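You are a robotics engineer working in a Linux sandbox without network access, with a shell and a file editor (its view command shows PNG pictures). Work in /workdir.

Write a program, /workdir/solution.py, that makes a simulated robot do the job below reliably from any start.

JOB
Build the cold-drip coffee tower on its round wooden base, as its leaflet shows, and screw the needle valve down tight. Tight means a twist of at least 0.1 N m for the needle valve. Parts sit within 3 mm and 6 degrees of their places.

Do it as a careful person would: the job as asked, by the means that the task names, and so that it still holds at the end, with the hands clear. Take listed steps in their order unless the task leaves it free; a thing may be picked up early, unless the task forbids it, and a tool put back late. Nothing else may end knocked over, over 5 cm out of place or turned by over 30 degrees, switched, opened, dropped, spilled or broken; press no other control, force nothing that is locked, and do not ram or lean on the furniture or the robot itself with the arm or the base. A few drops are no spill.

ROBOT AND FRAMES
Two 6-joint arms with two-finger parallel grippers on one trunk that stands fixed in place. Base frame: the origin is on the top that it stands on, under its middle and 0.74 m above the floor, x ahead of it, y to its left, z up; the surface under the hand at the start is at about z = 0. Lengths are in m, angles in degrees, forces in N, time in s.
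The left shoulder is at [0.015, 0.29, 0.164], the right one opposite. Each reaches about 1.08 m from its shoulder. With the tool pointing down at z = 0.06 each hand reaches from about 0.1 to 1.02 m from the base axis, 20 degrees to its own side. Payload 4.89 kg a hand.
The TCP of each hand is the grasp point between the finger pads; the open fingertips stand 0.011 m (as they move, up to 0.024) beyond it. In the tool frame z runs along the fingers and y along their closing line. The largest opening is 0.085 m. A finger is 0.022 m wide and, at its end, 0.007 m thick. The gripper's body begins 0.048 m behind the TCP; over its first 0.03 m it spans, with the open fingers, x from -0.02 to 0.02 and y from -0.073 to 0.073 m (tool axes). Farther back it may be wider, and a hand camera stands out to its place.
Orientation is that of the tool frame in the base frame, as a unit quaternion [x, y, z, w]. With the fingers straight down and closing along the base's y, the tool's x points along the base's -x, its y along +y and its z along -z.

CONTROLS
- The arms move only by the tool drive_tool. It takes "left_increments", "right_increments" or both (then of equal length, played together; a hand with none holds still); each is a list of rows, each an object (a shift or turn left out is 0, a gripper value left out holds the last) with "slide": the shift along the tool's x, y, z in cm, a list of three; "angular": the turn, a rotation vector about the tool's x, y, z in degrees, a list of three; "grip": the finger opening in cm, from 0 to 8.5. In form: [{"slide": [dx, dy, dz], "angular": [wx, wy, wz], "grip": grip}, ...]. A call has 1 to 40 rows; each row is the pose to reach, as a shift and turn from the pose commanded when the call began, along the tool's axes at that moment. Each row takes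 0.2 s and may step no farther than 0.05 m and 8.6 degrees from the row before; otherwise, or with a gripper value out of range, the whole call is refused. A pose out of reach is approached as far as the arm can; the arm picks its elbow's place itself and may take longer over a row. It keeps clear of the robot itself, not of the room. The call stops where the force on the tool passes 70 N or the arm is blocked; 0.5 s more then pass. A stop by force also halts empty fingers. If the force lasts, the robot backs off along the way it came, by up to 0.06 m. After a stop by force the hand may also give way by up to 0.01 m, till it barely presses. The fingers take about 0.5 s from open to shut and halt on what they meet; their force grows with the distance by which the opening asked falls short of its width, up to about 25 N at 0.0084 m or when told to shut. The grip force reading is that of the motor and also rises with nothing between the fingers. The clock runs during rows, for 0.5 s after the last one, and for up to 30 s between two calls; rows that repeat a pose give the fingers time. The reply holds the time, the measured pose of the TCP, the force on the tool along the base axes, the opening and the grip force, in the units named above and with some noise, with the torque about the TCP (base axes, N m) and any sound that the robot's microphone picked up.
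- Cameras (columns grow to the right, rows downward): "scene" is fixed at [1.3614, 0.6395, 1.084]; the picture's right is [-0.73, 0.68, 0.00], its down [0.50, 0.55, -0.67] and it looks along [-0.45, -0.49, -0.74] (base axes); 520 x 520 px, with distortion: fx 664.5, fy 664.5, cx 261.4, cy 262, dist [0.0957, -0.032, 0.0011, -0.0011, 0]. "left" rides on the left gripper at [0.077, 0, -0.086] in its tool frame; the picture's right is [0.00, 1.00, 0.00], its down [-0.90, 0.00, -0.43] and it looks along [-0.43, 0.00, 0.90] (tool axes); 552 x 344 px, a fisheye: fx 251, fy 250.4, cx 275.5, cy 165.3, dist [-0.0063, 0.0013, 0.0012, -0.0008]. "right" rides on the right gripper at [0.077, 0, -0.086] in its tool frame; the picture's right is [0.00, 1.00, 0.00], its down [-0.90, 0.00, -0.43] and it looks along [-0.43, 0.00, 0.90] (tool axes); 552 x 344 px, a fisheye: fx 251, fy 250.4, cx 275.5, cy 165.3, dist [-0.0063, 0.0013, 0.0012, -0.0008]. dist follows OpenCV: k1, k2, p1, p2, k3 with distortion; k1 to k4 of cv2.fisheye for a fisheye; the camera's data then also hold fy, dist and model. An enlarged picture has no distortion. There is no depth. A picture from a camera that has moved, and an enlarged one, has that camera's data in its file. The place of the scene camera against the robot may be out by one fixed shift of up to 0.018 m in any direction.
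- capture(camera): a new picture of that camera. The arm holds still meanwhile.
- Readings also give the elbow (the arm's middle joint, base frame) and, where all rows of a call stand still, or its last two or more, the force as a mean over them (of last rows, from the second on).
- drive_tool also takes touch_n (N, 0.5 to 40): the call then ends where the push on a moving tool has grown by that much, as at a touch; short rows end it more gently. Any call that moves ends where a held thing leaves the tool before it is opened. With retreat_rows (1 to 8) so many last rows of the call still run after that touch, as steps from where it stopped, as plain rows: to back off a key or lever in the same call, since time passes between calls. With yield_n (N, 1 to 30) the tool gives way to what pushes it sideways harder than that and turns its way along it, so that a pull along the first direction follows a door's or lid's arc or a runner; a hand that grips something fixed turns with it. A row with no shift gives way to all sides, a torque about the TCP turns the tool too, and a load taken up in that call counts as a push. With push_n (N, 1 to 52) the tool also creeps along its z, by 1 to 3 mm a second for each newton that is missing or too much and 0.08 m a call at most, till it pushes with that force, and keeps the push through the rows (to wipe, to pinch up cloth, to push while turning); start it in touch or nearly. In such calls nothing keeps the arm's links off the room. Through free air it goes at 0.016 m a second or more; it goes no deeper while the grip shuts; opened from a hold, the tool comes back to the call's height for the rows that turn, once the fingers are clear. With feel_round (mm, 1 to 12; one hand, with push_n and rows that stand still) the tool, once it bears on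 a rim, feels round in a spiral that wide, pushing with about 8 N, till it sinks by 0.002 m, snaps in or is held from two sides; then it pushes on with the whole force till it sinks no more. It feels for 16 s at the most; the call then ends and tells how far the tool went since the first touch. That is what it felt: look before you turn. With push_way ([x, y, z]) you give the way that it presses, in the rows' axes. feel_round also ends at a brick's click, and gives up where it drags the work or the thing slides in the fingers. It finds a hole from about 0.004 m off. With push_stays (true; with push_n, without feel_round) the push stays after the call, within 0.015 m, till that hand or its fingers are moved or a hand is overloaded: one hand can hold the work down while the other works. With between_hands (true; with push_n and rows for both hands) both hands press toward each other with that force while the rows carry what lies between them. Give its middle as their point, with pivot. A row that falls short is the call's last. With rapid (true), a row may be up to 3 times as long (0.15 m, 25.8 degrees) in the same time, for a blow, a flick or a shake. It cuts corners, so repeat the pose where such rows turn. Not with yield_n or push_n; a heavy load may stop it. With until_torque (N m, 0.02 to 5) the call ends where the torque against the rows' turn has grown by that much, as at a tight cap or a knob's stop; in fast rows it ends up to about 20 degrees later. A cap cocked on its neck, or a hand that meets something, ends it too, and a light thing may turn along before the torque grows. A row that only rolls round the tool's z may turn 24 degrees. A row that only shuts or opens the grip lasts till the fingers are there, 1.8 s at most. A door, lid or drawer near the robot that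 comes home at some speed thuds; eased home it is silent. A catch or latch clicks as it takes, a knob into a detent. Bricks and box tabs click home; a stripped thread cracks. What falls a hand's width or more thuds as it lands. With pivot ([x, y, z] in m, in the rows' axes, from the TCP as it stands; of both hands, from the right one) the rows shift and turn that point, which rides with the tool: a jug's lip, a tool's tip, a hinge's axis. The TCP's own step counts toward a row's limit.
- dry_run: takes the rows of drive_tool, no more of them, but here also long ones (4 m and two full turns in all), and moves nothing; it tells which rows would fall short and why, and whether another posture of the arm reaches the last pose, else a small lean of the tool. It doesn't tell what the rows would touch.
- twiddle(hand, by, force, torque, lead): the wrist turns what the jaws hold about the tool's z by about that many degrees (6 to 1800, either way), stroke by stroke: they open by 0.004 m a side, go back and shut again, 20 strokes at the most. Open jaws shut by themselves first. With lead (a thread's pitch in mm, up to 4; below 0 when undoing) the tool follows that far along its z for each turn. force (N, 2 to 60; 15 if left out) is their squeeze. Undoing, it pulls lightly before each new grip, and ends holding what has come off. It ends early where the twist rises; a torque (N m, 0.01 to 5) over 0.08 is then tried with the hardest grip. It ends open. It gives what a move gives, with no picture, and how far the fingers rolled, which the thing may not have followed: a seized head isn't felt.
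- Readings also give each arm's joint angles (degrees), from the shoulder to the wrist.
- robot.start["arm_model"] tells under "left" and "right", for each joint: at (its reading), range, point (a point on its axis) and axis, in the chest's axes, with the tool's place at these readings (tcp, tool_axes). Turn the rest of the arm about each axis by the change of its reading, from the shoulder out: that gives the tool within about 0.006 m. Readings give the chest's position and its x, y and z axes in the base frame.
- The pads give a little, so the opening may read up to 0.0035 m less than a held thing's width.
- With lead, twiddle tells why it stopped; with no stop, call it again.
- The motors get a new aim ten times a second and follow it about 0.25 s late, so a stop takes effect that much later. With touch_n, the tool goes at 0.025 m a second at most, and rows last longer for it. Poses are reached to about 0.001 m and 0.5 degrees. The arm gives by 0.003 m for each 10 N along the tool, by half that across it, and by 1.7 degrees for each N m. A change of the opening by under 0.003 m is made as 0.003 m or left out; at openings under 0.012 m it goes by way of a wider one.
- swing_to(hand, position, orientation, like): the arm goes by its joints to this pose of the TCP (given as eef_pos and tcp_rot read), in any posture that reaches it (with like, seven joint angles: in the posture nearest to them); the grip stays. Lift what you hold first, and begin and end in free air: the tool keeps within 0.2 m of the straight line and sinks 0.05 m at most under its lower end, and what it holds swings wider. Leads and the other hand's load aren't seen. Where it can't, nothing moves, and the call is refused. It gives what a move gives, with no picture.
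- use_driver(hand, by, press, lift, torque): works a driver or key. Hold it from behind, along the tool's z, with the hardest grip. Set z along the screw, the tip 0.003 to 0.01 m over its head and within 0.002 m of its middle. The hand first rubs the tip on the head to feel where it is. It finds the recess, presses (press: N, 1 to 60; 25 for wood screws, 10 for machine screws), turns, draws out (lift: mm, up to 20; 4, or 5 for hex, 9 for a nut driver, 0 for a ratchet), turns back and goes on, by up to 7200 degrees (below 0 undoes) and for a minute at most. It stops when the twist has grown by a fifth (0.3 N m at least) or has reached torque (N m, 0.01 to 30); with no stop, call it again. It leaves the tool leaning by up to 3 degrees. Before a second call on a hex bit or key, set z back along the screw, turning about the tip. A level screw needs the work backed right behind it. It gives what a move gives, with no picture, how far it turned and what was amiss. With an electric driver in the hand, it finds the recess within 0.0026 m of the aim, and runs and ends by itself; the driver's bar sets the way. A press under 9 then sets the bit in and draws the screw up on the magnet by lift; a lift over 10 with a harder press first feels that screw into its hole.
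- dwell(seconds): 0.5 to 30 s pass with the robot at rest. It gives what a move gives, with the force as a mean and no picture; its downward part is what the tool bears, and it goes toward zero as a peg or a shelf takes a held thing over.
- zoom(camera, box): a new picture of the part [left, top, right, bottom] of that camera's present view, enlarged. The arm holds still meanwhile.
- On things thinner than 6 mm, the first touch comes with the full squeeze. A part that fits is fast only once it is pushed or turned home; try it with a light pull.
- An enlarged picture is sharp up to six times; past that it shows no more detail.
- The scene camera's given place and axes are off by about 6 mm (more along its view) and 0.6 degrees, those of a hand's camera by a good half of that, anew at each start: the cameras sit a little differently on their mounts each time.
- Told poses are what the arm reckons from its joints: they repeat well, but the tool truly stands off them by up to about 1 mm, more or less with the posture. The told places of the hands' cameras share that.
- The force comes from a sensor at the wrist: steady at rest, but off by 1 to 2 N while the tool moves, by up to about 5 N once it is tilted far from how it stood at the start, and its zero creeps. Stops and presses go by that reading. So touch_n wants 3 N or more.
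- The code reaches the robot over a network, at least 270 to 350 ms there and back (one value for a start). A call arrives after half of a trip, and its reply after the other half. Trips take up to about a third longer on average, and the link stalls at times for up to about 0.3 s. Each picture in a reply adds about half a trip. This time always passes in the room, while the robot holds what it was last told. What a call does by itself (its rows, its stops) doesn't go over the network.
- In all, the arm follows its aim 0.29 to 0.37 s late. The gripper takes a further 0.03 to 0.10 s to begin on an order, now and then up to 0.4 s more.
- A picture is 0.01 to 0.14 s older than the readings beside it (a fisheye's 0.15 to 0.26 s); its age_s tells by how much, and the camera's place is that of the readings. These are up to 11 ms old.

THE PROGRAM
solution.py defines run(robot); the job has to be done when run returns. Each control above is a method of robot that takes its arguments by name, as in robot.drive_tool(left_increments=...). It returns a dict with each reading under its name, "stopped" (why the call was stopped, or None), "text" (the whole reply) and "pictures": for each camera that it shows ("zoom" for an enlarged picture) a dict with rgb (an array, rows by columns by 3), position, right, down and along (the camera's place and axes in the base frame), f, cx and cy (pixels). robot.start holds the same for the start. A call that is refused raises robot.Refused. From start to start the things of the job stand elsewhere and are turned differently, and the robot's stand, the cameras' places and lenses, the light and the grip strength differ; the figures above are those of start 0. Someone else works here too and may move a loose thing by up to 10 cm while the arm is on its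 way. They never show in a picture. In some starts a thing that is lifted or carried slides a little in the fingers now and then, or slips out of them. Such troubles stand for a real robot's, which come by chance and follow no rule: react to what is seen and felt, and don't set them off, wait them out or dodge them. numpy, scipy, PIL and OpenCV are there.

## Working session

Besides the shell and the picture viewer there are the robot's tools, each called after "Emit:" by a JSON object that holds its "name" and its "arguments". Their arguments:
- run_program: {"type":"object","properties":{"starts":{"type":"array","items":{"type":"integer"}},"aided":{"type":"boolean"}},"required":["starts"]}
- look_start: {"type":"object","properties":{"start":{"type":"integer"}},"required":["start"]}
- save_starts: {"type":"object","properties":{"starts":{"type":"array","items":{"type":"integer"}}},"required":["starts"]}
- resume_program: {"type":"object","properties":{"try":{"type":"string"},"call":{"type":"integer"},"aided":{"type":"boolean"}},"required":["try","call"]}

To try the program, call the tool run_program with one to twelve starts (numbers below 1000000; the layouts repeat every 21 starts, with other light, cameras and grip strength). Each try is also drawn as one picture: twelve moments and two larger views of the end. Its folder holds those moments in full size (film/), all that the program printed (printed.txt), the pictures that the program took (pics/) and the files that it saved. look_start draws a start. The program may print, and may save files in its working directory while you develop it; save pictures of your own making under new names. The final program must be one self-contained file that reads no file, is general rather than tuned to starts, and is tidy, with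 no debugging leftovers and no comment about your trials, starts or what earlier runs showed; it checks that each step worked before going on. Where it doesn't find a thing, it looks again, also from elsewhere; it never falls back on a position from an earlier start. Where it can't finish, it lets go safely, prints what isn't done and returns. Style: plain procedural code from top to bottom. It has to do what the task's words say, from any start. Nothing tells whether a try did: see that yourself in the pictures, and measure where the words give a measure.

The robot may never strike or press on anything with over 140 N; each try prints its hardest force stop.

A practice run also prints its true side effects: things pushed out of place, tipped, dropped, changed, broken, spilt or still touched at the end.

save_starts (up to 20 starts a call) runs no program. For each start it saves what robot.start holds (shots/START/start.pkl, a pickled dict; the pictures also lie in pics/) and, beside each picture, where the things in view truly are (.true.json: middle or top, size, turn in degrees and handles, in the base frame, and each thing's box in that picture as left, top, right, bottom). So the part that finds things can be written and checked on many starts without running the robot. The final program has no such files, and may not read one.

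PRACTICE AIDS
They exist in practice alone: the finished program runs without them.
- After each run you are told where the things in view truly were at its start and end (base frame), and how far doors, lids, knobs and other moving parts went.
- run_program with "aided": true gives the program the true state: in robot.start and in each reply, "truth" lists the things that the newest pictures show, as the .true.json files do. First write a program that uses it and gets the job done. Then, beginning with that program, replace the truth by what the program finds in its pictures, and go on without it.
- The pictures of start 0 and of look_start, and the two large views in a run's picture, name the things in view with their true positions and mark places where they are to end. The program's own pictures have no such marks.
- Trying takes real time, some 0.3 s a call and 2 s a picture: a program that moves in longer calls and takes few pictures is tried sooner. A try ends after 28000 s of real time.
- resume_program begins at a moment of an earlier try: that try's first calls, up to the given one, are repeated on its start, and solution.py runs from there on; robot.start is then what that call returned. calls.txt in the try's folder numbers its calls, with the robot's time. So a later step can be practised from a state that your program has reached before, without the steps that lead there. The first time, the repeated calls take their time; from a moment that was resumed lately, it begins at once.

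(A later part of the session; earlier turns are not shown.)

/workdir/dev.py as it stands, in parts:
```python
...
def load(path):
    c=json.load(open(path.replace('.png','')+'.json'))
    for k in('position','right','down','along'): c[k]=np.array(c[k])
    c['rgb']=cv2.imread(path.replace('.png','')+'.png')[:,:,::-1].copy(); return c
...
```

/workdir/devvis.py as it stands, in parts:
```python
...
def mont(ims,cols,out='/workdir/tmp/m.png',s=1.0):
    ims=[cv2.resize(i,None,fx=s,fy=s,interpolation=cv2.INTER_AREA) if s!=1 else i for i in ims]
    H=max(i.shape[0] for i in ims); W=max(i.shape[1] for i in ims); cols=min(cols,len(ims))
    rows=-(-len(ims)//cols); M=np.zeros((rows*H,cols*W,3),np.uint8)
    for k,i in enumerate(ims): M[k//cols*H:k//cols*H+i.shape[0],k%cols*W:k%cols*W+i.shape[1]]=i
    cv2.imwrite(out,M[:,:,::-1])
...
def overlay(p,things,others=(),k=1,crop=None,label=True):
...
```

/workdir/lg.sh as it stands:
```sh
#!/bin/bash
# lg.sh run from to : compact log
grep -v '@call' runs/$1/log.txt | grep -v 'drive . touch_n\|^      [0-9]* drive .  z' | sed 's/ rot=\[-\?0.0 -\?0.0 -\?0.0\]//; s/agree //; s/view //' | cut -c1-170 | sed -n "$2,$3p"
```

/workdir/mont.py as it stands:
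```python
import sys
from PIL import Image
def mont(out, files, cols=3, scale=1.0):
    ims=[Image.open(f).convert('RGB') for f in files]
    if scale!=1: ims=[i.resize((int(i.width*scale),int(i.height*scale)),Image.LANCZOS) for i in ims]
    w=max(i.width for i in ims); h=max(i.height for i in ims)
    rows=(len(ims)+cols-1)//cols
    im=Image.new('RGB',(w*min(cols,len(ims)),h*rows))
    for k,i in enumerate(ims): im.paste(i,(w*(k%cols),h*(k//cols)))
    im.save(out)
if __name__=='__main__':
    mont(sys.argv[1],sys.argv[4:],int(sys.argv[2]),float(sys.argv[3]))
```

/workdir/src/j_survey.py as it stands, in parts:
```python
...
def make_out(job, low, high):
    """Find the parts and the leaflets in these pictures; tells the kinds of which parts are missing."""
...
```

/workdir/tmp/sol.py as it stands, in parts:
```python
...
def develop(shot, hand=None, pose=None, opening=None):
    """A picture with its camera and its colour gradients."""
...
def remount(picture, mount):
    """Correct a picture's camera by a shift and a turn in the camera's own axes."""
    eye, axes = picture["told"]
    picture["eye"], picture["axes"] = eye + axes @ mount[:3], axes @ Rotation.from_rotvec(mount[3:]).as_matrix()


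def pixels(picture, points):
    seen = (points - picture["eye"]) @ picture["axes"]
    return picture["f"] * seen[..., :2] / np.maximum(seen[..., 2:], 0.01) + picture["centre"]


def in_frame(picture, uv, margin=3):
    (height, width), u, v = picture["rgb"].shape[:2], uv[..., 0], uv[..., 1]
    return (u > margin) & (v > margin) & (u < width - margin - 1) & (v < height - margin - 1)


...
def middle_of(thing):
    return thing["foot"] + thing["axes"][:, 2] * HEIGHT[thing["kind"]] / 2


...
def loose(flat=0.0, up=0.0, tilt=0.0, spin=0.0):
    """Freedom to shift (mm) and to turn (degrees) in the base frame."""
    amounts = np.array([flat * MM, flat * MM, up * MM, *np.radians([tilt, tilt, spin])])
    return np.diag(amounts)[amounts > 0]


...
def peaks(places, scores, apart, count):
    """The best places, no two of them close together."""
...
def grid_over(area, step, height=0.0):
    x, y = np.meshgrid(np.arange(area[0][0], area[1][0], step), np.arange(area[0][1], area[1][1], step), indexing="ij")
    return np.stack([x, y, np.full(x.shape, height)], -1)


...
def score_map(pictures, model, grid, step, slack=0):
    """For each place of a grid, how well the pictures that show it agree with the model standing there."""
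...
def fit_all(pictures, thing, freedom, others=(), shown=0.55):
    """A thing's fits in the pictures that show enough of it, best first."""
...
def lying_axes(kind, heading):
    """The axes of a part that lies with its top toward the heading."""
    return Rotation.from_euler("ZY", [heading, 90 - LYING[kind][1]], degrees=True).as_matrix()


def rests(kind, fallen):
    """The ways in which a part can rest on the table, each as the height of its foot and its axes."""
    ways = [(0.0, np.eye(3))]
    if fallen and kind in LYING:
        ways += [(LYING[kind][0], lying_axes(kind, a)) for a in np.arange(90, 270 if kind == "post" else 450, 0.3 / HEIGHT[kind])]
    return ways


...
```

```bash
cd /workdir && cat devrun.py; ls runs/035_start19 runs/035_start8 | head -80; ./lg.sh 035_start19 1 40
```

```text
"""dev wrappers: logging, overlays, checkpoints"""
from devvis import *
import devjob, traceback, os
G=devjob.__dict__; LOG=dict(n=0,calls=0,verbose=True)
def tilt_of(ax): return np.degrees(np.array([ax[0,2],ax[1,2]]))
def fmt(v,k=1): return '['+' '.join(f'{x:.{k}f}' for x in np.ravel(v))+']'
def note(tag,*w):
    if len(w)==2 and isinstance(w[1],dict) and 'picture' in w[1]:
        t,s=w; LOG['n']+=1; job=LOG['job']
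        d=Rotation.from_matrix(s['axes']@t['axes'].T).as_rotvec(degrees=True)
        print(f"  {LOG['n']:03d} {tag} {t['kind']} agree {s['agree']:.2f} view {s['in_view']:.2f} d={fmt((s['foot']-t['foot'])*1000)} rot={fmt(d)} at {fmt(s['foot']*1000)}")
        im=overlay(s['picture'],[s],[o for o in others_than(job,t)],label=False); cv2.putText(im,f"{LOG['n']} {tag} {t['kind']} {s['agree']:.2f}",(4,20),0,0.7,(255,0,0),2)
        cv2.imwrite(f"ov{LOG['n']:03d}.jpg",im[:,:,::-1])
        p={k:v for k,v in s['picture'].items() if k not in('slopes','maps')}; pass
        slim=lambda x:{k:v for k,v in x.items() if k in('kind','foot','axes','holes','block')}
        pickle.dump(dict(tag=tag,picture=p,prior=slim(t),fit=slim(s),others=[slim(o) for o in others_than(job,t)]),open(f"fit{LOG['n']:03d}.pkl",'wb'))
    else:
        out=[]
        for x in w:
            if isinstance(x,dict): out.append(' '.join(f'{k}={v:.3g}' if isinstance(v,(float,np.floating)) else f'{k}={v}' for k,v in x.items() if not isinstance(v,(tuple,list,dict,np.ndarray))))
            elif isinstance(x,np.ndarray): out.append(fmt(x))
            elif isinstance(x,float): out.append(f'{x:.4g}')
            else: out.append(str(x))
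        print(('' if tag=='plan' else '  ')+tag,*out)
        if tag=='plan': save(LOG['job'])
def save(job):
    pickle.dump({k:v for k,v in job.items() if k!='robot'},open(f"job{LOG['calls']:04d}.pkl",'wb')); print('   @call',LOG['calls'],'t',job['now'].get('time'))
def watch(job,r):
    T=r.get('truth')
    if not T: return
    old=LOG.setdefault('truth',{}); now={}
    for t in T: now.setdefault(t['name'],[]).append(np.array(t['centre']))
    held=[t['kind'] for t in job['held'].values() if t is not None]
    for name,L in now.items():
        for c in L:
            if name in old and min(np.linalg.norm(c-o) for o in old[name])>0.004 and NAMES[name] not in held:
                print(f"  TRUTH @{LOG['calls']} {NAMES[name]} now at {fmt(c*1000,0)}"); old[name].append(c)
        if name not in old: old[name]=L
_ask=G['ask']
def ask(job,control,**a):
    r=_ask(job,control,**a); LOG['calls']+=1; LOG['job']=job
    watch(job,r)
    if LOG['calls']>LOG.get('cap',850): raise RuntimeError('call cap')
    ex=[l for l in r['text'].split('\n') if l and not l.startswith(('left_','right_','chest','time','left joints','right joints','hardest press','stops so far'))] if control!='zoom' else []
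    h='left' if 'left_increments' in a else 'right' if 'right_increments' in a else a.get('hand') or LOG.get('h') or next((k for k in SIDE if job['now'][k+'_grip_width']<0.05),'right'); LOG['h']=h
    opts={k:v for k,v in a.items() if not k.endswith('increments')}
    rows=a.get(f'{h}_increments',[])
    if control not in('zoom','capture') and (ex or opts or (len(rows)==1 and 'grip' in rows[0])):
        print(f"      {LOG['calls']} {control[:5]} {h[0]} {' '.join(opts)} z={r[h+'_eef_pos'][2]*1000:.1f} F={fmt(r[h+'_contact_force'])} M={fmt(r[h+'_moment'],2)} w={r[h+'_grip_width']*1000:.1f} g={r[h+'_gripper_force']:.0f}",' | '.join(ex).replace('; the commanded pose now lies on the row\'s line, as far along as the tool got','').replace('the force on the tool changed by as much as was asked','touch')[:300])
    return r
G['note']=note; G['ask']=ask
def guarded(f,*a):
    try: f(*a)
    except Exception as e:
        traceback.print_exc(limit=-2,file=sys.stdout)
def quiet():
    """print goes to log.txt; only the tail is shown"""
    sys.stdout=open('log.txt','w',buffering=1)
def tail(n=3):
    sys.stdout.close(); sys.stdout=sys.__stdout__; print(''.join(l[:150].rstrip()+'\n' for l in open('log.txt').readlines()[-n:]))
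def begin(robot):
    job=new_job(robot); LOG['job']=job; pickle.dump(robot.start.get('truth'),open('truth.pkl','wb')); watch(job,robot.start); return job
def keep(pictures,name):
    pickle.dump([{k:v for k,v in p.items() if k not in('slopes','maps','table')} for p in pictures],open(name,'wb'))
def resume(robot,path):
    job=pickle.load(open(path,'rb')); job['robot']=robot; LOG['calls']=int(path[-8:-4]); LOG['job']=job
    robot.start.setdefault('pictures',{})
    for h,c in pickle.load(open('/workdir/shots/0/start.pkl','rb'))['pictures'].items(): robot.start['pictures'].setdefault(h,c)
    return job
runs/035_start19:
calls.txt
film
film.png
log.txt
pics
printed.txt
solution.py
truth.pkl

runs/035_start8:
calls.txt
film
film.png
fit001.pkl
fit002.pkl
fit003.pkl
fit004.pkl
fit005.pkl
fit006.pkl
fit007.pkl
fit008.pkl
fit009.pkl
fit010.pkl
fit011.pkl
fit012.pkl
fit013.pkl
fit014.pkl
fit015.pkl
fit016.pkl
fit017.pkl
fit018.pkl
fit019.pkl
fit020.pkl
fit021.pkl
fit022.pkl
fit023.pkl
fit024.pkl
fit025.pkl
fit026.pkl
fit027.pkl
fit028.pkl
fit029.pkl
fit030.pkl
fit031.pkl
fit032.pkl
fit033.pkl
fit034.pkl
fit035.pkl
fit036.pkl
fit037.pkl
fit038.pkl
fit039.pkl
fit040.pkl
fit041.pkl
fit042.pkl
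fit043.pkl
fit044.pkl
fit045.pkl
fit046.pkl
fit047.pkl
fit048.pkl
fit049.pkl
fit050.pkl
fit051.pkl
fit052.pkl
fit053.pkl
fit054.pkl
fit055.pkl
fit056.pkl
fit057.pkl
fit058.pkl
fit059.pkl
fit060.pkl
fit061.pkl
fit062.pkl
fit063.pkl
fit064.pkl
fit065.pkl
fit066.pkl
  survey ['finial'] 4
  survey ['finial'] 4
  survey ['finial'] 4
Traceback (most recent call last):
  File "solution.py", line 4, in go
    job=begin(robot); low=survey(job); keep(low,'low.pkl'); note('plan','surveyed')
                          ~~~~~~^^^^^
  File "/workdir/src/j_survey.py", line 64, in survey
    raise Trouble("parts cannot be found: " + ", ".join(missing))
devjob.Trouble: parts cannot be found: finial
```

```bash
cd /workdir && cat devvis.py tmp/f3.py; ls -dt */ | head; ls tries 2>/dev/null | tail
```

```text
from devjob import *
def mont(ims,cols,out='/workdir/tmp/m.png',s=1.0):
    ims=[cv2.resize(i,None,fx=s,fy=s,interpolation=cv2.INTER_AREA) if s!=1 else i for i in ims]
    H=max(i.shape[0] for i in ims); W=max(i.shape[1] for i in ims); cols=min(cols,len(ims))
    rows=-(-len(ims)//cols); M=np.zeros((rows*H,cols*W,3),np.uint8)
    for k,i in enumerate(ims): M[k//cols*H:k//cols*H+i.shape[0],k%cols*W:k%cols*W+i.shape[1]]=i
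    cv2.imwrite(out,M[:,:,::-1])
def dataset(n,run='009',tags=('survey','calib')):
    P=pickle.load(open(f'/workdir/runs/{run}_start{n}/pics.pkl','rb')); out=[]
    for c in P:
        if c['tag'] not in tags: continue
        h=c['camera']; hand=h if h in SIDE else None
        p=develop(c,hand,tcp(c,h) if hand else None,c['now'][h+'_grip_width'] if hand else None); p['tag']=c['tag']; p['raw']=c['rgb']; out.append(p)
    return out,truth_things(pickle.load(open(f'/workdir/runs/{run}_start{n}/truth.pkl','rb')))
def overlay(p,things,others=(),k=1,crop=None,label=True):
    im=np.ascontiguousarray(p.get('raw',p['rgb']).astype(np.uint8)); im=cv2.resize(im,None,fx=k,fy=k,interpolation=cv2.INTER_CUBIC) if k!=1 else im.copy()
    for t in things:
        own,uv,n,_=seen_edges(p,t,[o for o in others if np.linalg.norm(o['foot']-t['foot'])>0.008])
        if not len(uv): continue
        s,_=edge_strengths(p,uv,n,1)
        for (u,v),g in zip((uv+0.5)*k-0.5,s.max(1)): cv2.circle(im,(int(u*16),int(v*16)),14,(0,255,0) if g>0.4 else (255,0,255),-1,cv2.LINE_AA,4)
        if label: cv2.putText(im,f"{t['kind'][:4]} {t.get('agree',0):.2f}",tuple(((uv.min(0))*k).astype(int)+[0,0]),0,0.5,(255,0,0),1,cv2.LINE_AA)
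    if crop is not None:
        u,v=(pixels(p,crop[0])*k).astype(int); r=int(crop[1]); im=np.pad(im,((r,r),(r,r),(0,0)))[max(v,0):max(v,0)+2*r,max(u,0):max(u,0)+2*r]
    return im
def thaw(p):
    p['slopes']=[np.int16(cv2.Sobel(np.float32(p['rgb']),-1,*w)*8) for w in((1,0),(0,1))]; p['rgb']=np.uint8(p['rgb']); return p
def data2(n,run='010'):
    P=[thaw(p) for p in pickle.load(open(f'/workdir/runs/{run}_start{n}/pics.pkl','rb'))]; TR=pickle.load(open(f'/workdir/runs/{run}_start{n}/truth.pkl','rb'))
    return P,truth_things(TR)
from devvis import *
import sys
ims=[]
for f in sys.argv[1:]:
    d=pickle.load(open(f,'rb')); p=thaw(d['picture']); t=d['fit']
    s=fit(p,t,loose(1.5,1.5,8,3),d['others']); s=fit(p,s,loose(1,1,4,2),d['others']); print(f[-10:],round(s['agree'],2),(middle_of(s)*1000).round(1),np.degrees(np.arcsin(s['axes'][2,2])).round(1),(middle_of(t)*1000).round(1))
    ims.append(overlay(p,[s],d['others'],label=False,crop=(middle_of(s),130)))
mont(ims,4,s=1.5)
runs/
__pycache__/
tmp/
src/
shots/
pics/
start0/
```

```bash
cd /workdir && ls runs/035_start19/pics | head -8; ls runs/035_start19/pics | wc -l; cat runs/035_start19/pics/$(ls runs/035_start19/pics | grep json | sed -n 8p); echo; head -12 runs/035_start19/calls.txt | cut -c1-250; ./py -c "
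import pickle
for t in pickle.load(open('runs/035_start19/truth.pkl','rb')): print(t['name'],t['centre'],t.get('yaw'))
"
```

```text
000_left.json
000_left.png
000_right.json
000_right.png
000_scene.json
000_scene.png
006_zoom.json
006_zoom.png
186
{"position": [0.699, -0.1997, 0.4527], "right": [-0.0058, 1.0, 0.0012], "down": [0.8782, 0.0045, 0.4782], "along": [0.4782, 0.0038, -0.8782], "f": 601.8, "cx": 501.7, "cy": 553.4, "age_s": 0.252}
1 1.5 s drive_tool
2 3.5 s drive_tool
3 7.0 s drive_tool
4 11.7 s drive_tool
5 12.0 s zoom
6 12.5 s zoom
7 13.1 s zoom
8 13.6 s zoom
9 18.4 s drive_tool
10 18.8 s zoom
11 19.3 s zoom
12 19.9 s zoom
tower base [0.866, 0.125, 0.01] 87.0
tower post [0.783, -0.043, 0.07] 90.0
tower post [0.737, -0.169, 0.07] 90.0
tower post [0.737, -0.127, 0.07] 90.0
tower post [0.737, -0.085, 0.07] 90.0
tower post [0.737, -0.043, 0.07] 90.0
tower post [0.737, -0.001, 0.07] 90.0
brass finial [0.751, 0.049, 0.013] -160.0
brass finial [0.792, -0.244, 0.009] -155.0
brass finial [0.886, -0.232, 0.013] -120.0
tower ring [0.961, 0.457, 0.01] -178.0
tower ring [0.793, 0.45, 0.01] 171.0
small carafe [0.756, 0.309, 0.036] 93.0
drip funnel [1.002, 0.143, 0.009] 86.0
amber coffee chamber [0.979, 0.288, 0.033] 151.0
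stemmed filter [0.984, 0.066, 0.027] 35.0
```

View /workdir/runs/035_start1/film.png

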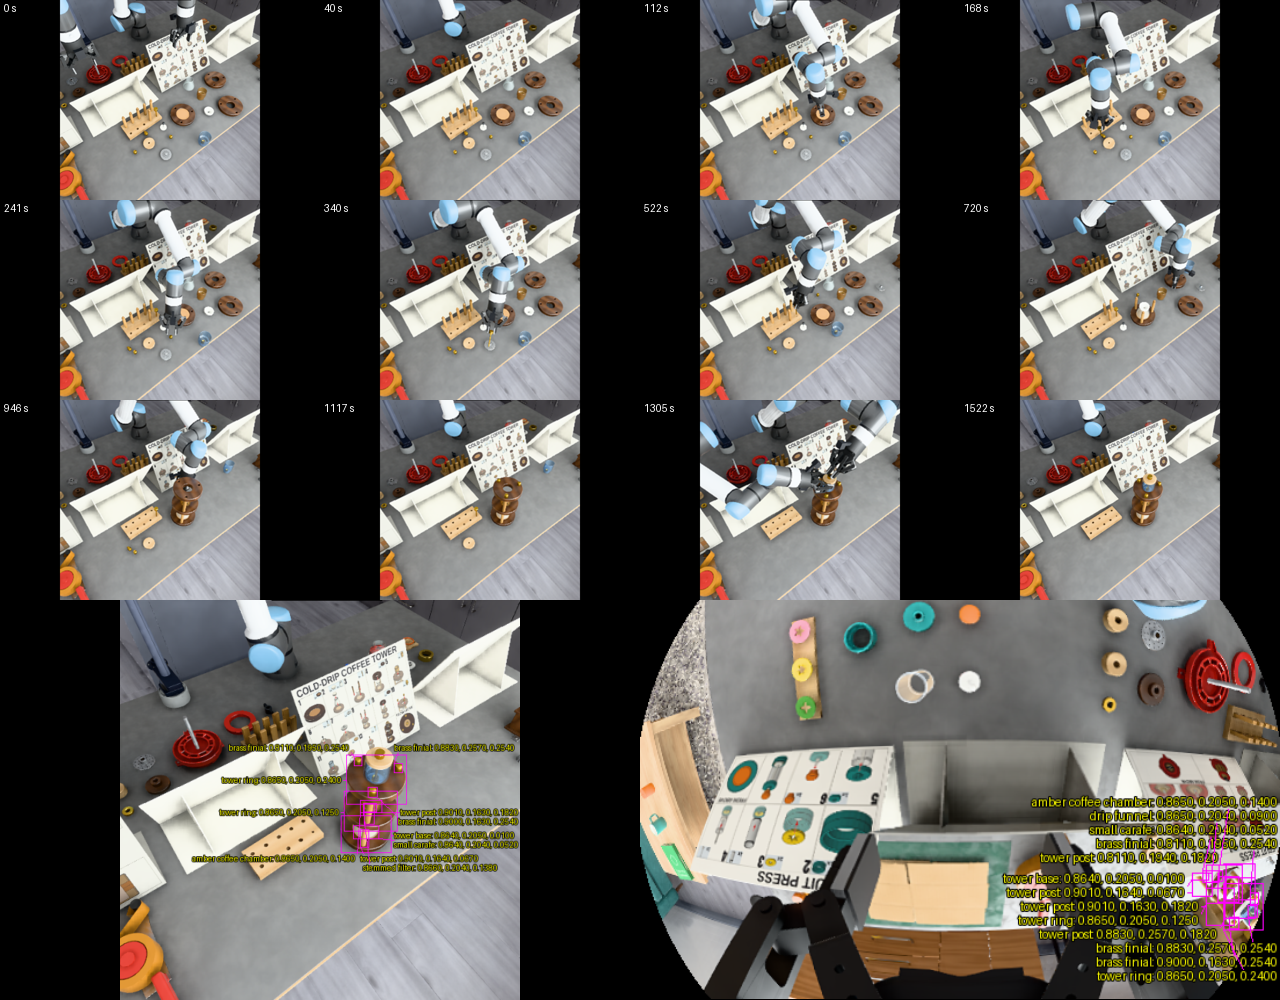

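```bash
cd /workdir && cat > tmp/s19.py <<'EOF'
from devvis import *
import glob,sys
def load_run(run):
    out=[]
    for k,f in enumerate(sorted(glob.glob(f'/workdir/runs/{run}/pics/*_zoom.json'))):
        c=json.load(open(f)); c['rgb']=cv2.imread(f[:-4]+'png')[:,:,::-1].copy()
        A=np.array([c['right'],c['down'],c['along']]).T; R=A@CAMERA_AXES.T; p=np.array(c['position'])-R@CAMERA_IN_TOOL
        hand='right' if k%30<15 else 'left'
        out.append((k%15<12,c,hand,(p,R)))
    return out
def round_of(D,r):
    P=[(l,develop(c,h,pose,0.085)) for l,c,h,pose in D[30*r:30*r+30]]
    return [p for l,p in P if l],[p for l,p in P if not l]
if __name__=='__main__':
    D=load_run('035_start19'); low,high=round_of(D,0)
    job=dict(mount={h:np.zeros(6) for h in SIDE},blocks=[])
    print(make_out(job,low,high))
    for t in job['things']: print(t['kind'],(middle_of(t)*1000).round(1),t['axes'][:,2].round(2))
    pickle.dump(job,open('/workdir/tmp/job19.pkl','wb'))
    ims=[]
    for P in ([0.751,0.049,0.013],[0.792,-0.244,0.009],[0.886,-0.232,0.013]):
        P=np.array(P)
        L=[overlay(p,[t for t in job['things'] if t['kind']=='finial' and np.linalg.norm(middle_of(t)-P)<0.03],job['things'],k=2,crop=(P,70),label=False) for p in low if in_frame(p,pixels(p,P),10)]
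        ims+=(L+[np.zeros((140,140,3),np.uint8)]*8)[:8]
    mont(ims,8)
EOF
time ./py tmp/s19.py
```

```text
['finial']
post [ 737.7 -168.9   70. ] [0. 0. 1.]
post [ 737.8 -126.8   70. ] [0. 0. 1.]
post [738.  -84.9  70. ] [0. 0. 1.]
post [737.8 -43.   70. ] [0. 0. 1.]
post [737.8  -1.   70. ] [0. 0. 1.]
post [783.6 -43.   70. ] [0. 0. 1.]
needle [783.8  -0.9  50.6] [0. 0. 1.]
filter [984.6  66.7  27. ] [0. 0. 1.]
chamber [979.3 287.7  33. ] [0. 0. 1.]
ring [792.8 449.7  10. ] [0. 0. 1.]
base [866.2 125.4  10. ] [0. 0. 1.]
carafe [756.4 308.5  36. ] [0. 0. 1.]
vessel [862.7 -37.6  38.5] [0. 0. 1.]
ring [960.6 456.9  10. ] [0. 0. 1.]
funnel [1002.8  143.5    8.5] [0. 0. 1.]
lid [ 794.9 -289.     8.5] [0. 0. 1.]
sieve [1015.1 -133.4   11. ] [0. 0. 1.]
finial [ 886.6 -231.7   13.5] [0. 0. 1.]
finial [751.7  48.9  13.5] [0. 0. 1.]
real	0m27.349s
user	0m26.901s
sys	0m0.611s
```

View /workdir/tmp/m.png

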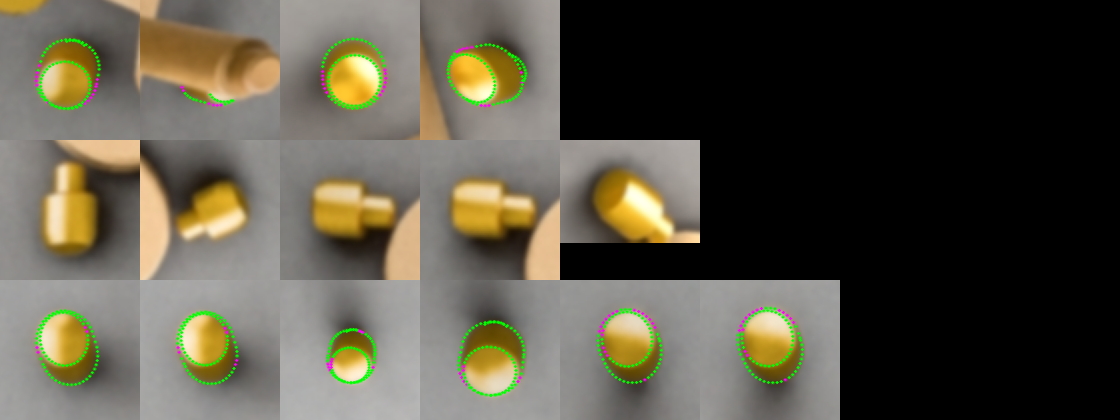

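```bash
cd /workdir && cat > tmp/s19b.py <<'EOF'
from devvis import *
sys.path.insert(0,'/workdir/tmp')
from s19 import *
D=load_run('035_start19'); low,high=round_of(D,0)
job=pickle.load(open('/workdir/tmp/job19.pkl','rb'))
for p in low: remount(p,job['mount'][p['hand']])
known=[t for t in job['things'] if t['kind']!='finial']
kind='finial'; area=np.array([[0.76,-0.28],[0.82,-0.21]]); area=WORK_AREA
grid=grid_over(area,STEP); places=grid.reshape(-1,3)
ways=rests(kind,True)
offsets=[[0,0,h]-a[:,2]*[1,1,0]*HEIGHT[kind]/2 for h,a in ways]
scores=np.array([score_map(low,{'kind':kind,'axes':a},grid+o,STEP,0).ravel() for (_,a),o in zip(ways,offsets)])
for k in peaks(places,scores.max(0),0.016,12):
    print(places[k],scores[0,k].round(2),scores[:,k].max().round(2),scores[:,k].argmax())
    for way in {0,scores[:,k].argmax()}:
        guess={'kind':kind,'foot':places[k]+offsets[way],'axes':ways[way][1]}
        fits=fit_all(low,guess,loose(1.5,0,0,5*(ways[way][0]>0)),known)
        print('    ',way,[(round(f['agree'],2),round(f['in_view'],2)) for f in fits])
near=np.linalg.norm(places-[0.792,-0.244,0],axis=1)<0.008
print(scores[:,near].max(1).round(2))
EOF
time ./py tmp/s19b.py
```

```text
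[ 0.8875 -0.2325  0.    ] 0.63 0.63 0
     0 [(np.float64(0.72), np.float64(1.0)), (np.float64(0.7), np.float64(1.0)), (np.float64(0.7), np.float64(1.0)), (np.float64(0.69), np.float64(1.0)), (np.float64(0.66), np.float64(1.0)), (np.float64(0.66), np.float64(1.0))]
[0.7525 0.0475 0.    ] 0.52 0.52 0
     0 [(np.float64(0.71), np.float64(1.0)), (np.float64(0.68), np.float64(1.0)), (np.float64(0.68), np.float64(1.0))]
[ 0.7925 -0.245   0.    ] 0.25 0.47 3
     0 [(np.float64(0.38), np.float64(1.0)), (np.float64(0.37), np.float64(1.0)), (np.float64(0.27), np.float64(1.0)), (np.float64(0.18), np.float64(1.0))]
     3 [(np.float64(0.42), np.float64(1.0)), (np.float64(0.37), np.float64(0.98)), (np.float64(0.36), np.float64(1.0)), (np.float64(0.37), np.float64(0.96))]
[ 0.86 -0.04  0.  ] 0.35 0.35 0
     0 [(np.float64(0.57), np.float64(0.91)), (np.float64(0.57), np.float64(0.91)), (np.float64(0.56), np.float64(0.91)), (np.float64(0.21), np.float64(0.57)), (np.float64(0.2), np.float64(0.57))]
[0.975  0.2975 0.    ] 0.22 0.28 25
     0 []
     25 []
[1.0225 0.305  0.    ] 0.15 0.27 29
     0 []
     29 []
[0.9725 0.28   0.    ] 0.27 0.27 0
     0 []
[0.725  0.0375 0.    ] 0.27 0.27 0
     0 [(np.float64(0.15), np.float64(0.96)), (np.float64(0.09), np.float64(1.0)), (np.float64(0.02), np.float64(1.0))]
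[1.005  0.2925 0.    ] 0.12 0.26 31
     0 []
     31 []
[0.8    0.0425 0.    ] 0.18 0.25 2
     0 [(np.float64(0.02), np.float64(1.0)), (np.float64(0.02), np.float64(0.93)), (np.float64(0.02), np.float64(0.95)), (np.float64(0.0), np.float64(1.0))]
     2 [(np.float64(0.09), np.float64(0.89)), (np.float64(0.04), np.float64(1.0)), (np.float64(0.03), np.float64(1.0)), (np.float64(0.02), np.float64(0.91))]
[ 0.8825 -0.495   0.    ] 0.15 0.25 18
     0 [(np.float64(0.17), np.float64(1.0)), (np.float64(0.16), np.float64(1.0)), (np.float64(0.11), np.float64(1.0))]
     18 [(np.float64(0.27), np.float64(1.0)), (np.float64(0.25), np.float64(1.0)), (np.float64(0.21), np.float64(1.0))]
[ 0.7825 -0.0175  0.    ] 0.25 0.25 0
     0 [(np.float64(0.04), np.float64(0.64)), (np.float64(0.02), np.float64(0.73))]
[0.37 0.32 0.33 0.47 0.45 0.31 0.24 0.19 0.2  0.28 0.27 0.32 0.28 0.25 0.24 0.21 0.2  0.24 0.29 0.32 0.29 0.26 0.24 0.22 0.19 0.21 0.24 0.32 0.32 0.28 0.23 0.21 0.18 0.26]
real	0m11.406s
user	0m10.645s
sys	0m0.739s
```

```bash
cd /workdir && cat > tmp/s19c.py <<'EOF'
from devvis import *
sys.path.insert(0,'/workdir/tmp')
from s19 import *
D=load_run('035_start19'); low,high=round_of(D,0)
job=pickle.load(open('/workdir/tmp/job19.pkl','rb'))
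for p in low: remount(p,job['mount'][p['hand']])
known=[t for t in job['things'] if t['kind']!='finial']
kind='finial'; P=np.array([0.7925,-0.244,0.009]); ims=[];ims2=[]
for p in low:
    if not in_frame(p,pixels(p,P),30): continue
    best=None
    for hd in (95,102,109,116):
        a=lying_axes(kind,hd); g=dict(kind=kind,foot=P-a[:,2]*0.0135,axes=a)
        f=fit(p,g,loose(1.5,0,0,5),known); f2=fit(p,f,loose(1.5,1,8,5),known)
        if best is None or f2['agree']>best[1]['agree']: best=(f,f2)
    for f in best: print(round(f['agree'],2),(middle_of(f)*1000).round(1),np.degrees(np.arctan2(f['axes'][1,2],f['axes'][0,2])).round(1),np.degrees(np.arcsin(f['axes'][2,2])).round(1),end=' | ')
    print()
    ims.append(overlay(p,[best[0]],known,k=4,crop=(P,130),label=False)); ims2.append(overlay(p,[best[1]],known,k=4,crop=(P,130),label=False))
mont(ims+ims2,len(ims))
EOF
time ./py tmp/s19c.py
```

```text
0.43 [ 793.1 -244.1    9. ] 114.4 0.0 | 0.44 [ 793.  -244.     8.8] 113.3 2.3 | 
0.35 [ 791.  -245.4    9. ] 103.5 0.0 | 0.39 [ 790.9 -245.6    9.1] 104.0 -3.3 | 
0.33 [ 792.2 -245.4    9. ] 118.7 0.0 | 0.4 [ 791.5 -244.6    9. ] 119.4 2.5 | 
0.36 [ 793.6 -244.9    9. ] 110.2 0.0 | 0.4 [ 793.7 -244.8    9. ] 110.6 0.9 | 
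real	0m2.742s
user	0m2.332s
sys	0m0.392s
```

View /workdir/tmp/m.png

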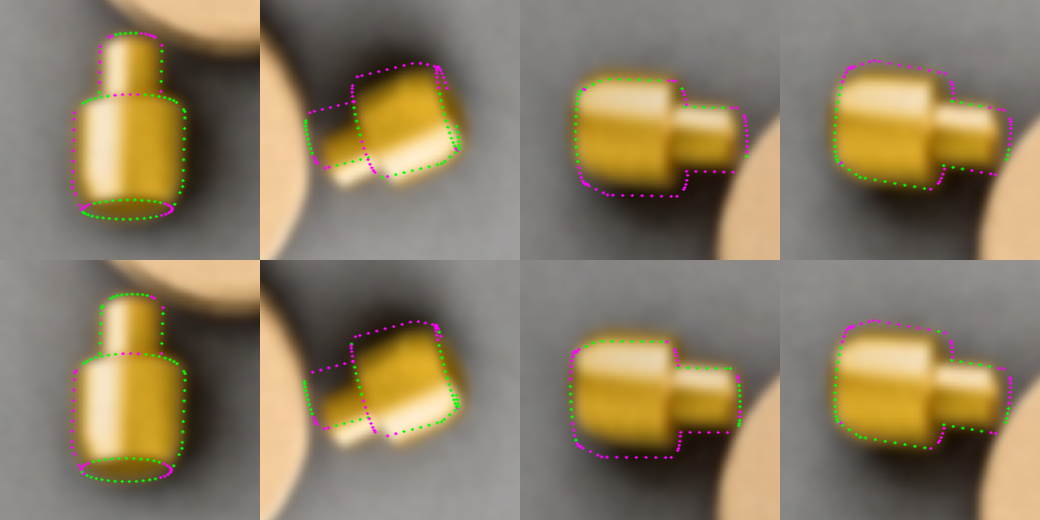

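```bash
cd /workdir && ./lg.sh 035_start8 1 400 | grep -n 'finial\|TROUBLE\|search' | cut -c1-150 | head -90
```

```text
18:plan pull finial right [0.4] [0.0] [36.0] [-0.0 -20.0]
20:  009 look finial 0.75 1.00 d=[0.3 -1.2 0.7] at [1003.9 -108.4 0.7]
21:  TRUTH @94 finial now at [1001 -127 13]
22:  010 look finial 0.73 1.00 d=[-0.7 -1.8 0.5] at [1003.3 -129.9 0.5]
23:plan pull finial right [0.3] [350.0] [36.0] [-5.2 -19.3]
25:  012 look finial 0.74 1.00 d=[-0.3 -0.1 0.7] at [1003.0 -130.0 0.7]
26:  TRUTH @103 finial now at [1003 -159 14]
27:  013 look finial 0.16 1.00 d=[6.2 -6.0 -0.8] at [1003.9 -155.4 -0.8]
28:  search finial 2 None None
29:  search finial 4 None None
30:  search finial 16 None None
31:  search finial 28 None None
32:  TROUBLE the finial cannot be found
38:  search finial 2 None None
39:  search finial 4 None None
40:  search finial 16 None None
41:  search finial 28 None None
42:  TROUBLE the finial cannot be found
43:  search finial 2 None None
44:  search finial 4 None None
45:  search finial 16 None None
46:  search finial 28 [1003.9 -154.0 0.0] [0.0 0.0 1.0]
49:plan pull finial right [0.7] [170.0] [-36.0] [-5.2 -19.3]
51:  020 look finial 0.48 0.81 d=[-0.3 -3.4 -0.7] at [1003.5 -157.4 -0.7]
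52:  search finial 2 None None
53:  search finial 4 [1004.5 -153.8 0.0] [0.0 0.0 1.0]
54:plan pull finial right [0.7] [170.0] [-36.0] [-5.2 -19.3]
56:  022 look finial 0.49 0.68 d=[-1.2 -4.0 -0.3] at [1003.3 -157.9 -0.3]
57:  TRUTH @335 finial now at [998 -178 14]
58:  023 look finial 0.62 0.94 d=[-0.0 1.1 0.2] at [998.1 -176.2 0.2]
59:plan pull finial right [0.4] [50.0] [12.0] [-17.3 10.0]
61:  025 look finial 0.41 1.00 d=[0.2 -3.4 -1.7] at [998.2 -179.6 -1.7]
62:  search finial 2 [998.9 -176.5 0.0] [0.0 0.0 1.0]
63:plan pull finial right [0.4] [50.0] [12.0] [-17.3 10.0]
65:  027 look finial 0.31 1.00 d=[0.9 -1.0 -1.9] at [999.7 -177.5 -1.9]
66:  search finial 2 [998.9 -176.8 0.0] [0.0 0.0 1.0]
67:plan pull finial right [0.4] [50.0] [12.0] [-17.3 10.0]
69:  029 look finial 0.41 1.00 d=[-0.3 -2.4 -2.3] at [998.7 -179.2 -2.3]
70:  search finial 2 [998.9 -176.7 0.0] [0.0 0.0 1.0]
77:plan pull finial right [0.5] [230.0] [-12.0] [-17.3 10.0]
79:  035 look finial 0.60 0.94 d=[-1.7 -0.8 0.0] at [997.1 -177.4 0.0]
80:  TRUTH @383 finial now at [981 -167 13]
81:  036 look finial 0.60 0.68 d=[1.1 -1.6 0.7] at [981.0 -169.1 0.7]
82:plan pull finial right [0.9] [230.0] [-12.0] [-17.3 10.0]
84:  038 look finial 0.62 0.94 d=[-0.7 0.4 0.2] at [980.3 -168.7 0.2]
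85:  TRUTH @392 finial now at [963 -158 13]
86:  039 look finial 0.64 0.69 d=[0.2 -1.0 0.3] at [963.0 -159.6 0.3]
87:plan pull finial right [0.5] [200.0] [0.0] [-17.3 -10.0]
89:  041 look finial 0.49 1.00 d=[0.2 1.1 -0.7] at [963.2 -158.5 -0.7]
90:  TRUTH @401 finial now at [944 -165 13]
91:  042 look finial 0.61 0.27 d=[-3.1 2.2 0.6] at [942.5 -166.5 0.6]
92:plan pull finial right [1.0] [160.0] [0.0] [-4.8 -1.3]
94:  044 look finial 0.52 1.00 d=[2.2 0.4 -0.5] at [944.6 -166.1 -0.5]
95:  TRUTH @411 finial now at [940 -167 13]
96:  045 look finial 0.50 0.37 d=[-2.3 1.6 0.3] at [937.4 -165.8 0.3]
205:plan relocate finial 0.8773 [705.0 -41.8 22.5] [0.0 0.0 1.0]
206:plan take finial merit=0.954 hand=right number=13 turn=0 opening=0.032 lean=-15 style=0
207:  113 look finial 0.80 1.00 d=[0.4 -1.8 1.5] at [800.0 -155.7 1.5]
208:  114 hold finial 0.65 0.75 d=[0.3 -2.0 2.0] rot=[0.2 -0.8 -0.0] at [704.6 -44.3 59.1]
210:  TRUTH @656 finial now at [704 -39 35]
211:  115 done finial 0.74 1.00 d=[-0.0 0.1 0.6] rot=[0.2 -0.5 0.0] at [704.9 -41.7 23.1]
212:plan take finial merit=0.877 hand=left number=12 turn=0 opening=0.032 lean=-20 style=0
213:  116 look finial 0.76 1.00 d=[-0.1 3.7 -0.1] at [704.9 -38.0 22.4]
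214:  117 hold finial 0.66 0.85 d=[0.9 0.9 0.1] rot=[0.6 0.4 0.0] at [914.4 180.1 264.7]
217:  TRUTH @672 finial now at [914 177 254]
218:  119 done finial 0.77 1.00 d=[0.6 -0.3 1.6] rot=[0.4 0.3 -0.0] at [914.7 179.0 241.6]
219:plan take finial merit=0.428 hand=right number=11 turn=290 opening=0.032 lean=-25 style=0
220:  120 look finial 0.79 1.00 d=[-1.2 -1.4 1.7] at [870.6 -157.5 1.7]
221:  121 hold finial 0.69 0.90 d=[-0.8 0.4 2.9] rot=[-0.9 0.4 -0.2] at [833.4 131.0 266.2]
224:  TRUTH @688 finial now at [833 128 254]
225:  123 done finial 0.83 1.00 d=[-0.1 -0.6 3.3] rot=[-0.4 0.2 -0.0] at [832.0 127.0 243.3]
226:plan relocate finial 0.7794 [770.0 -360.0 0.0] [0.0 0.0 1.0]
227:plan take finial merit=0.937 hand=right number=13 turn=210 opening=0.032 lean=-15 style=0
228:  124 look finial 0.59 1.00 d=[2.1 -1.1 -1.5] at [939.6 -166.9 -1.5]
229:  125 hold finial 0.70 0.79 d=[1.4 -1.0 0.0] rot=[3.9 -4.8 0.1] at [771.9 -361.0 34.2]
230:  126 hold finial 0.75 0.79 d=[-0.1 -0.2 0.3] rot=[0.1 -0.1 -0.0] at [770.1 -359.5 34.3]
232:  TRUTH @704 finial now at [768 -359 13]
233:  127 done finial 0.66 1.00 d=[-0.1 -0.4 1.3] rot=[2.7 -2.7 -0.0] at [769.9 -360.4 1.3]
234:plan take finial merit=0.779 hand=right number=7 turn=20 opening=0.032 lean=-45 style=0
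235:  128 look finial 0.59 1.00 d=[0.2 0.8 -1.2] at [770.2 -359.2 -1.2]
236:  TRUTH @711 finial now at [754 -391 9]
237:  TROUBLE the fingers have missed the finial
238:plan take finial merit=0.684 hand=right number=8 turn=0 opening=0.032 lean=-40 style=0
239:  129 look finial 0.08 1.00 d=[-6.7 7.8 0.6] at [763.6 -351.4 0.6]
240:  search finial 2 [755.6 -388.0 0.0] [0.0 0.0 1.0]
241:  TROUBLE the finial has moved
242:plan take finial merit=0.577 hand=right number=8 turn=80 opening=0.032 lean=-40 style=0
243:  130 look finial 0.38 1.00 d=[1.2 1.4 -2.4] at [756.8 -386.6 -2.4]
244:  search finial 2 [755.7 -387.1 0.0] [0.0 0.0 1.0]
245:  TROUBLE the finial has moved
```

```bash
cd /workdir && R=runs/035_start8; ./py mont.py tmp/m.png 4 0.6 $R/ov012.jpg $R/ov013.jpg $R/ov020.jpg $R/ov022.jpg $R/ov025.jpg $R/ov027.jpg $R/ov029.jpg $R/ov041.jpg $R/ov124.jpg $R/ov127.jpg $R/ov128.jpg $R/ov130.jpg; grep -A22 'done finial agree 0.66' $R/log.txt | cut -c1-200; sed -n '700,712p' $R/calls.txt
```

```text
  127 done finial agree 0.66 view 1.00 d=[-0.1 -0.4 1.3] rot=[2.7 -2.7 -0.0] at [769.9 -360.4 1.3]
plan take finial merit=0.779 hand=right number=7 turn=20 opening=0.032 lean=-45 style=0
   @call 706 t 1727.3
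  128 look finial agree 0.59 view 1.00 d=[0.2 0.8 -1.2] rot=[0.0 0.0 0.0] at [770.2 -359.2 -1.2]
      710 drive r touch_n z=36.9 F=[2.1 -0.9 -0.1] M=[0.05 0.23 -0.27] w=32.3 g=0 
  TRUTH @711 finial now at [754 -391 9]
      711 drive r  z=37.0 F=[2.4 -0.4 0.2] M=[0.03 0.24 -0.29] w=0.0 g=23 
      712 drive r  z=37.0 F=[2.6 -0.5 0.2] M=[0.03 0.26 -0.30] w=32.0 g=0 
  TROUBLE the fingers have missed the finial
plan take finial merit=0.684 hand=right number=8 turn=0 opening=0.032 lean=-40 style=0
   @call 713 t 1739.4
  129 look finial agree 0.08 view 1.00 d=[-6.7 7.8 0.6] rot=[0.0 0.0 0.0] at [763.6 -351.4 0.6]
  search finial 2 [755.6 -388.0 0.0] [0.0 0.0 1.0]
  TROUBLE the finial has moved
plan take finial merit=0.577 hand=right number=8 turn=80 opening=0.032 lean=-40 style=0
   @call 719 t 1751.0
  130 look finial agree 0.38 view 1.00 d=[1.2 1.4 -2.4] rot=[0.0 0.0 0.0] at [756.8 -386.6 -2.4]
  search finial 2 [755.7 -387.1 0.0] [0.0 0.0 1.0]
  TROUBLE the finial has moved
plan take finial merit=0.608 hand=right number=8 turn=80 opening=0.032 lean=-40 style=0
   @call 725 t 1769.4
  131 look finial agree 0.40 view 1.00 d=[1.1 0.3 -5.3] rot=[0.0 0.0 0.0] at [756.8 -386.8 -5.3]
  search finial 2 [755.6 -387.3 0.0] [0.0 0.0 1.0]
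700 1717.2 s zoom
701 1718.6 s drive_tool
702 1720.0 s drive_tool
703 1724.4 s drive_tool
704 1725.8 s drive_tool
705 1727.3 s drive_tool
706 1727.6 s zoom
707 1730.9 s drive_tool
708 1731.2 s zoom
709 1732.6 s drive_tool
710 1734.8 s drive_tool
711 1736.4 s drive_tool
712 1737.8 s drive_tool
```

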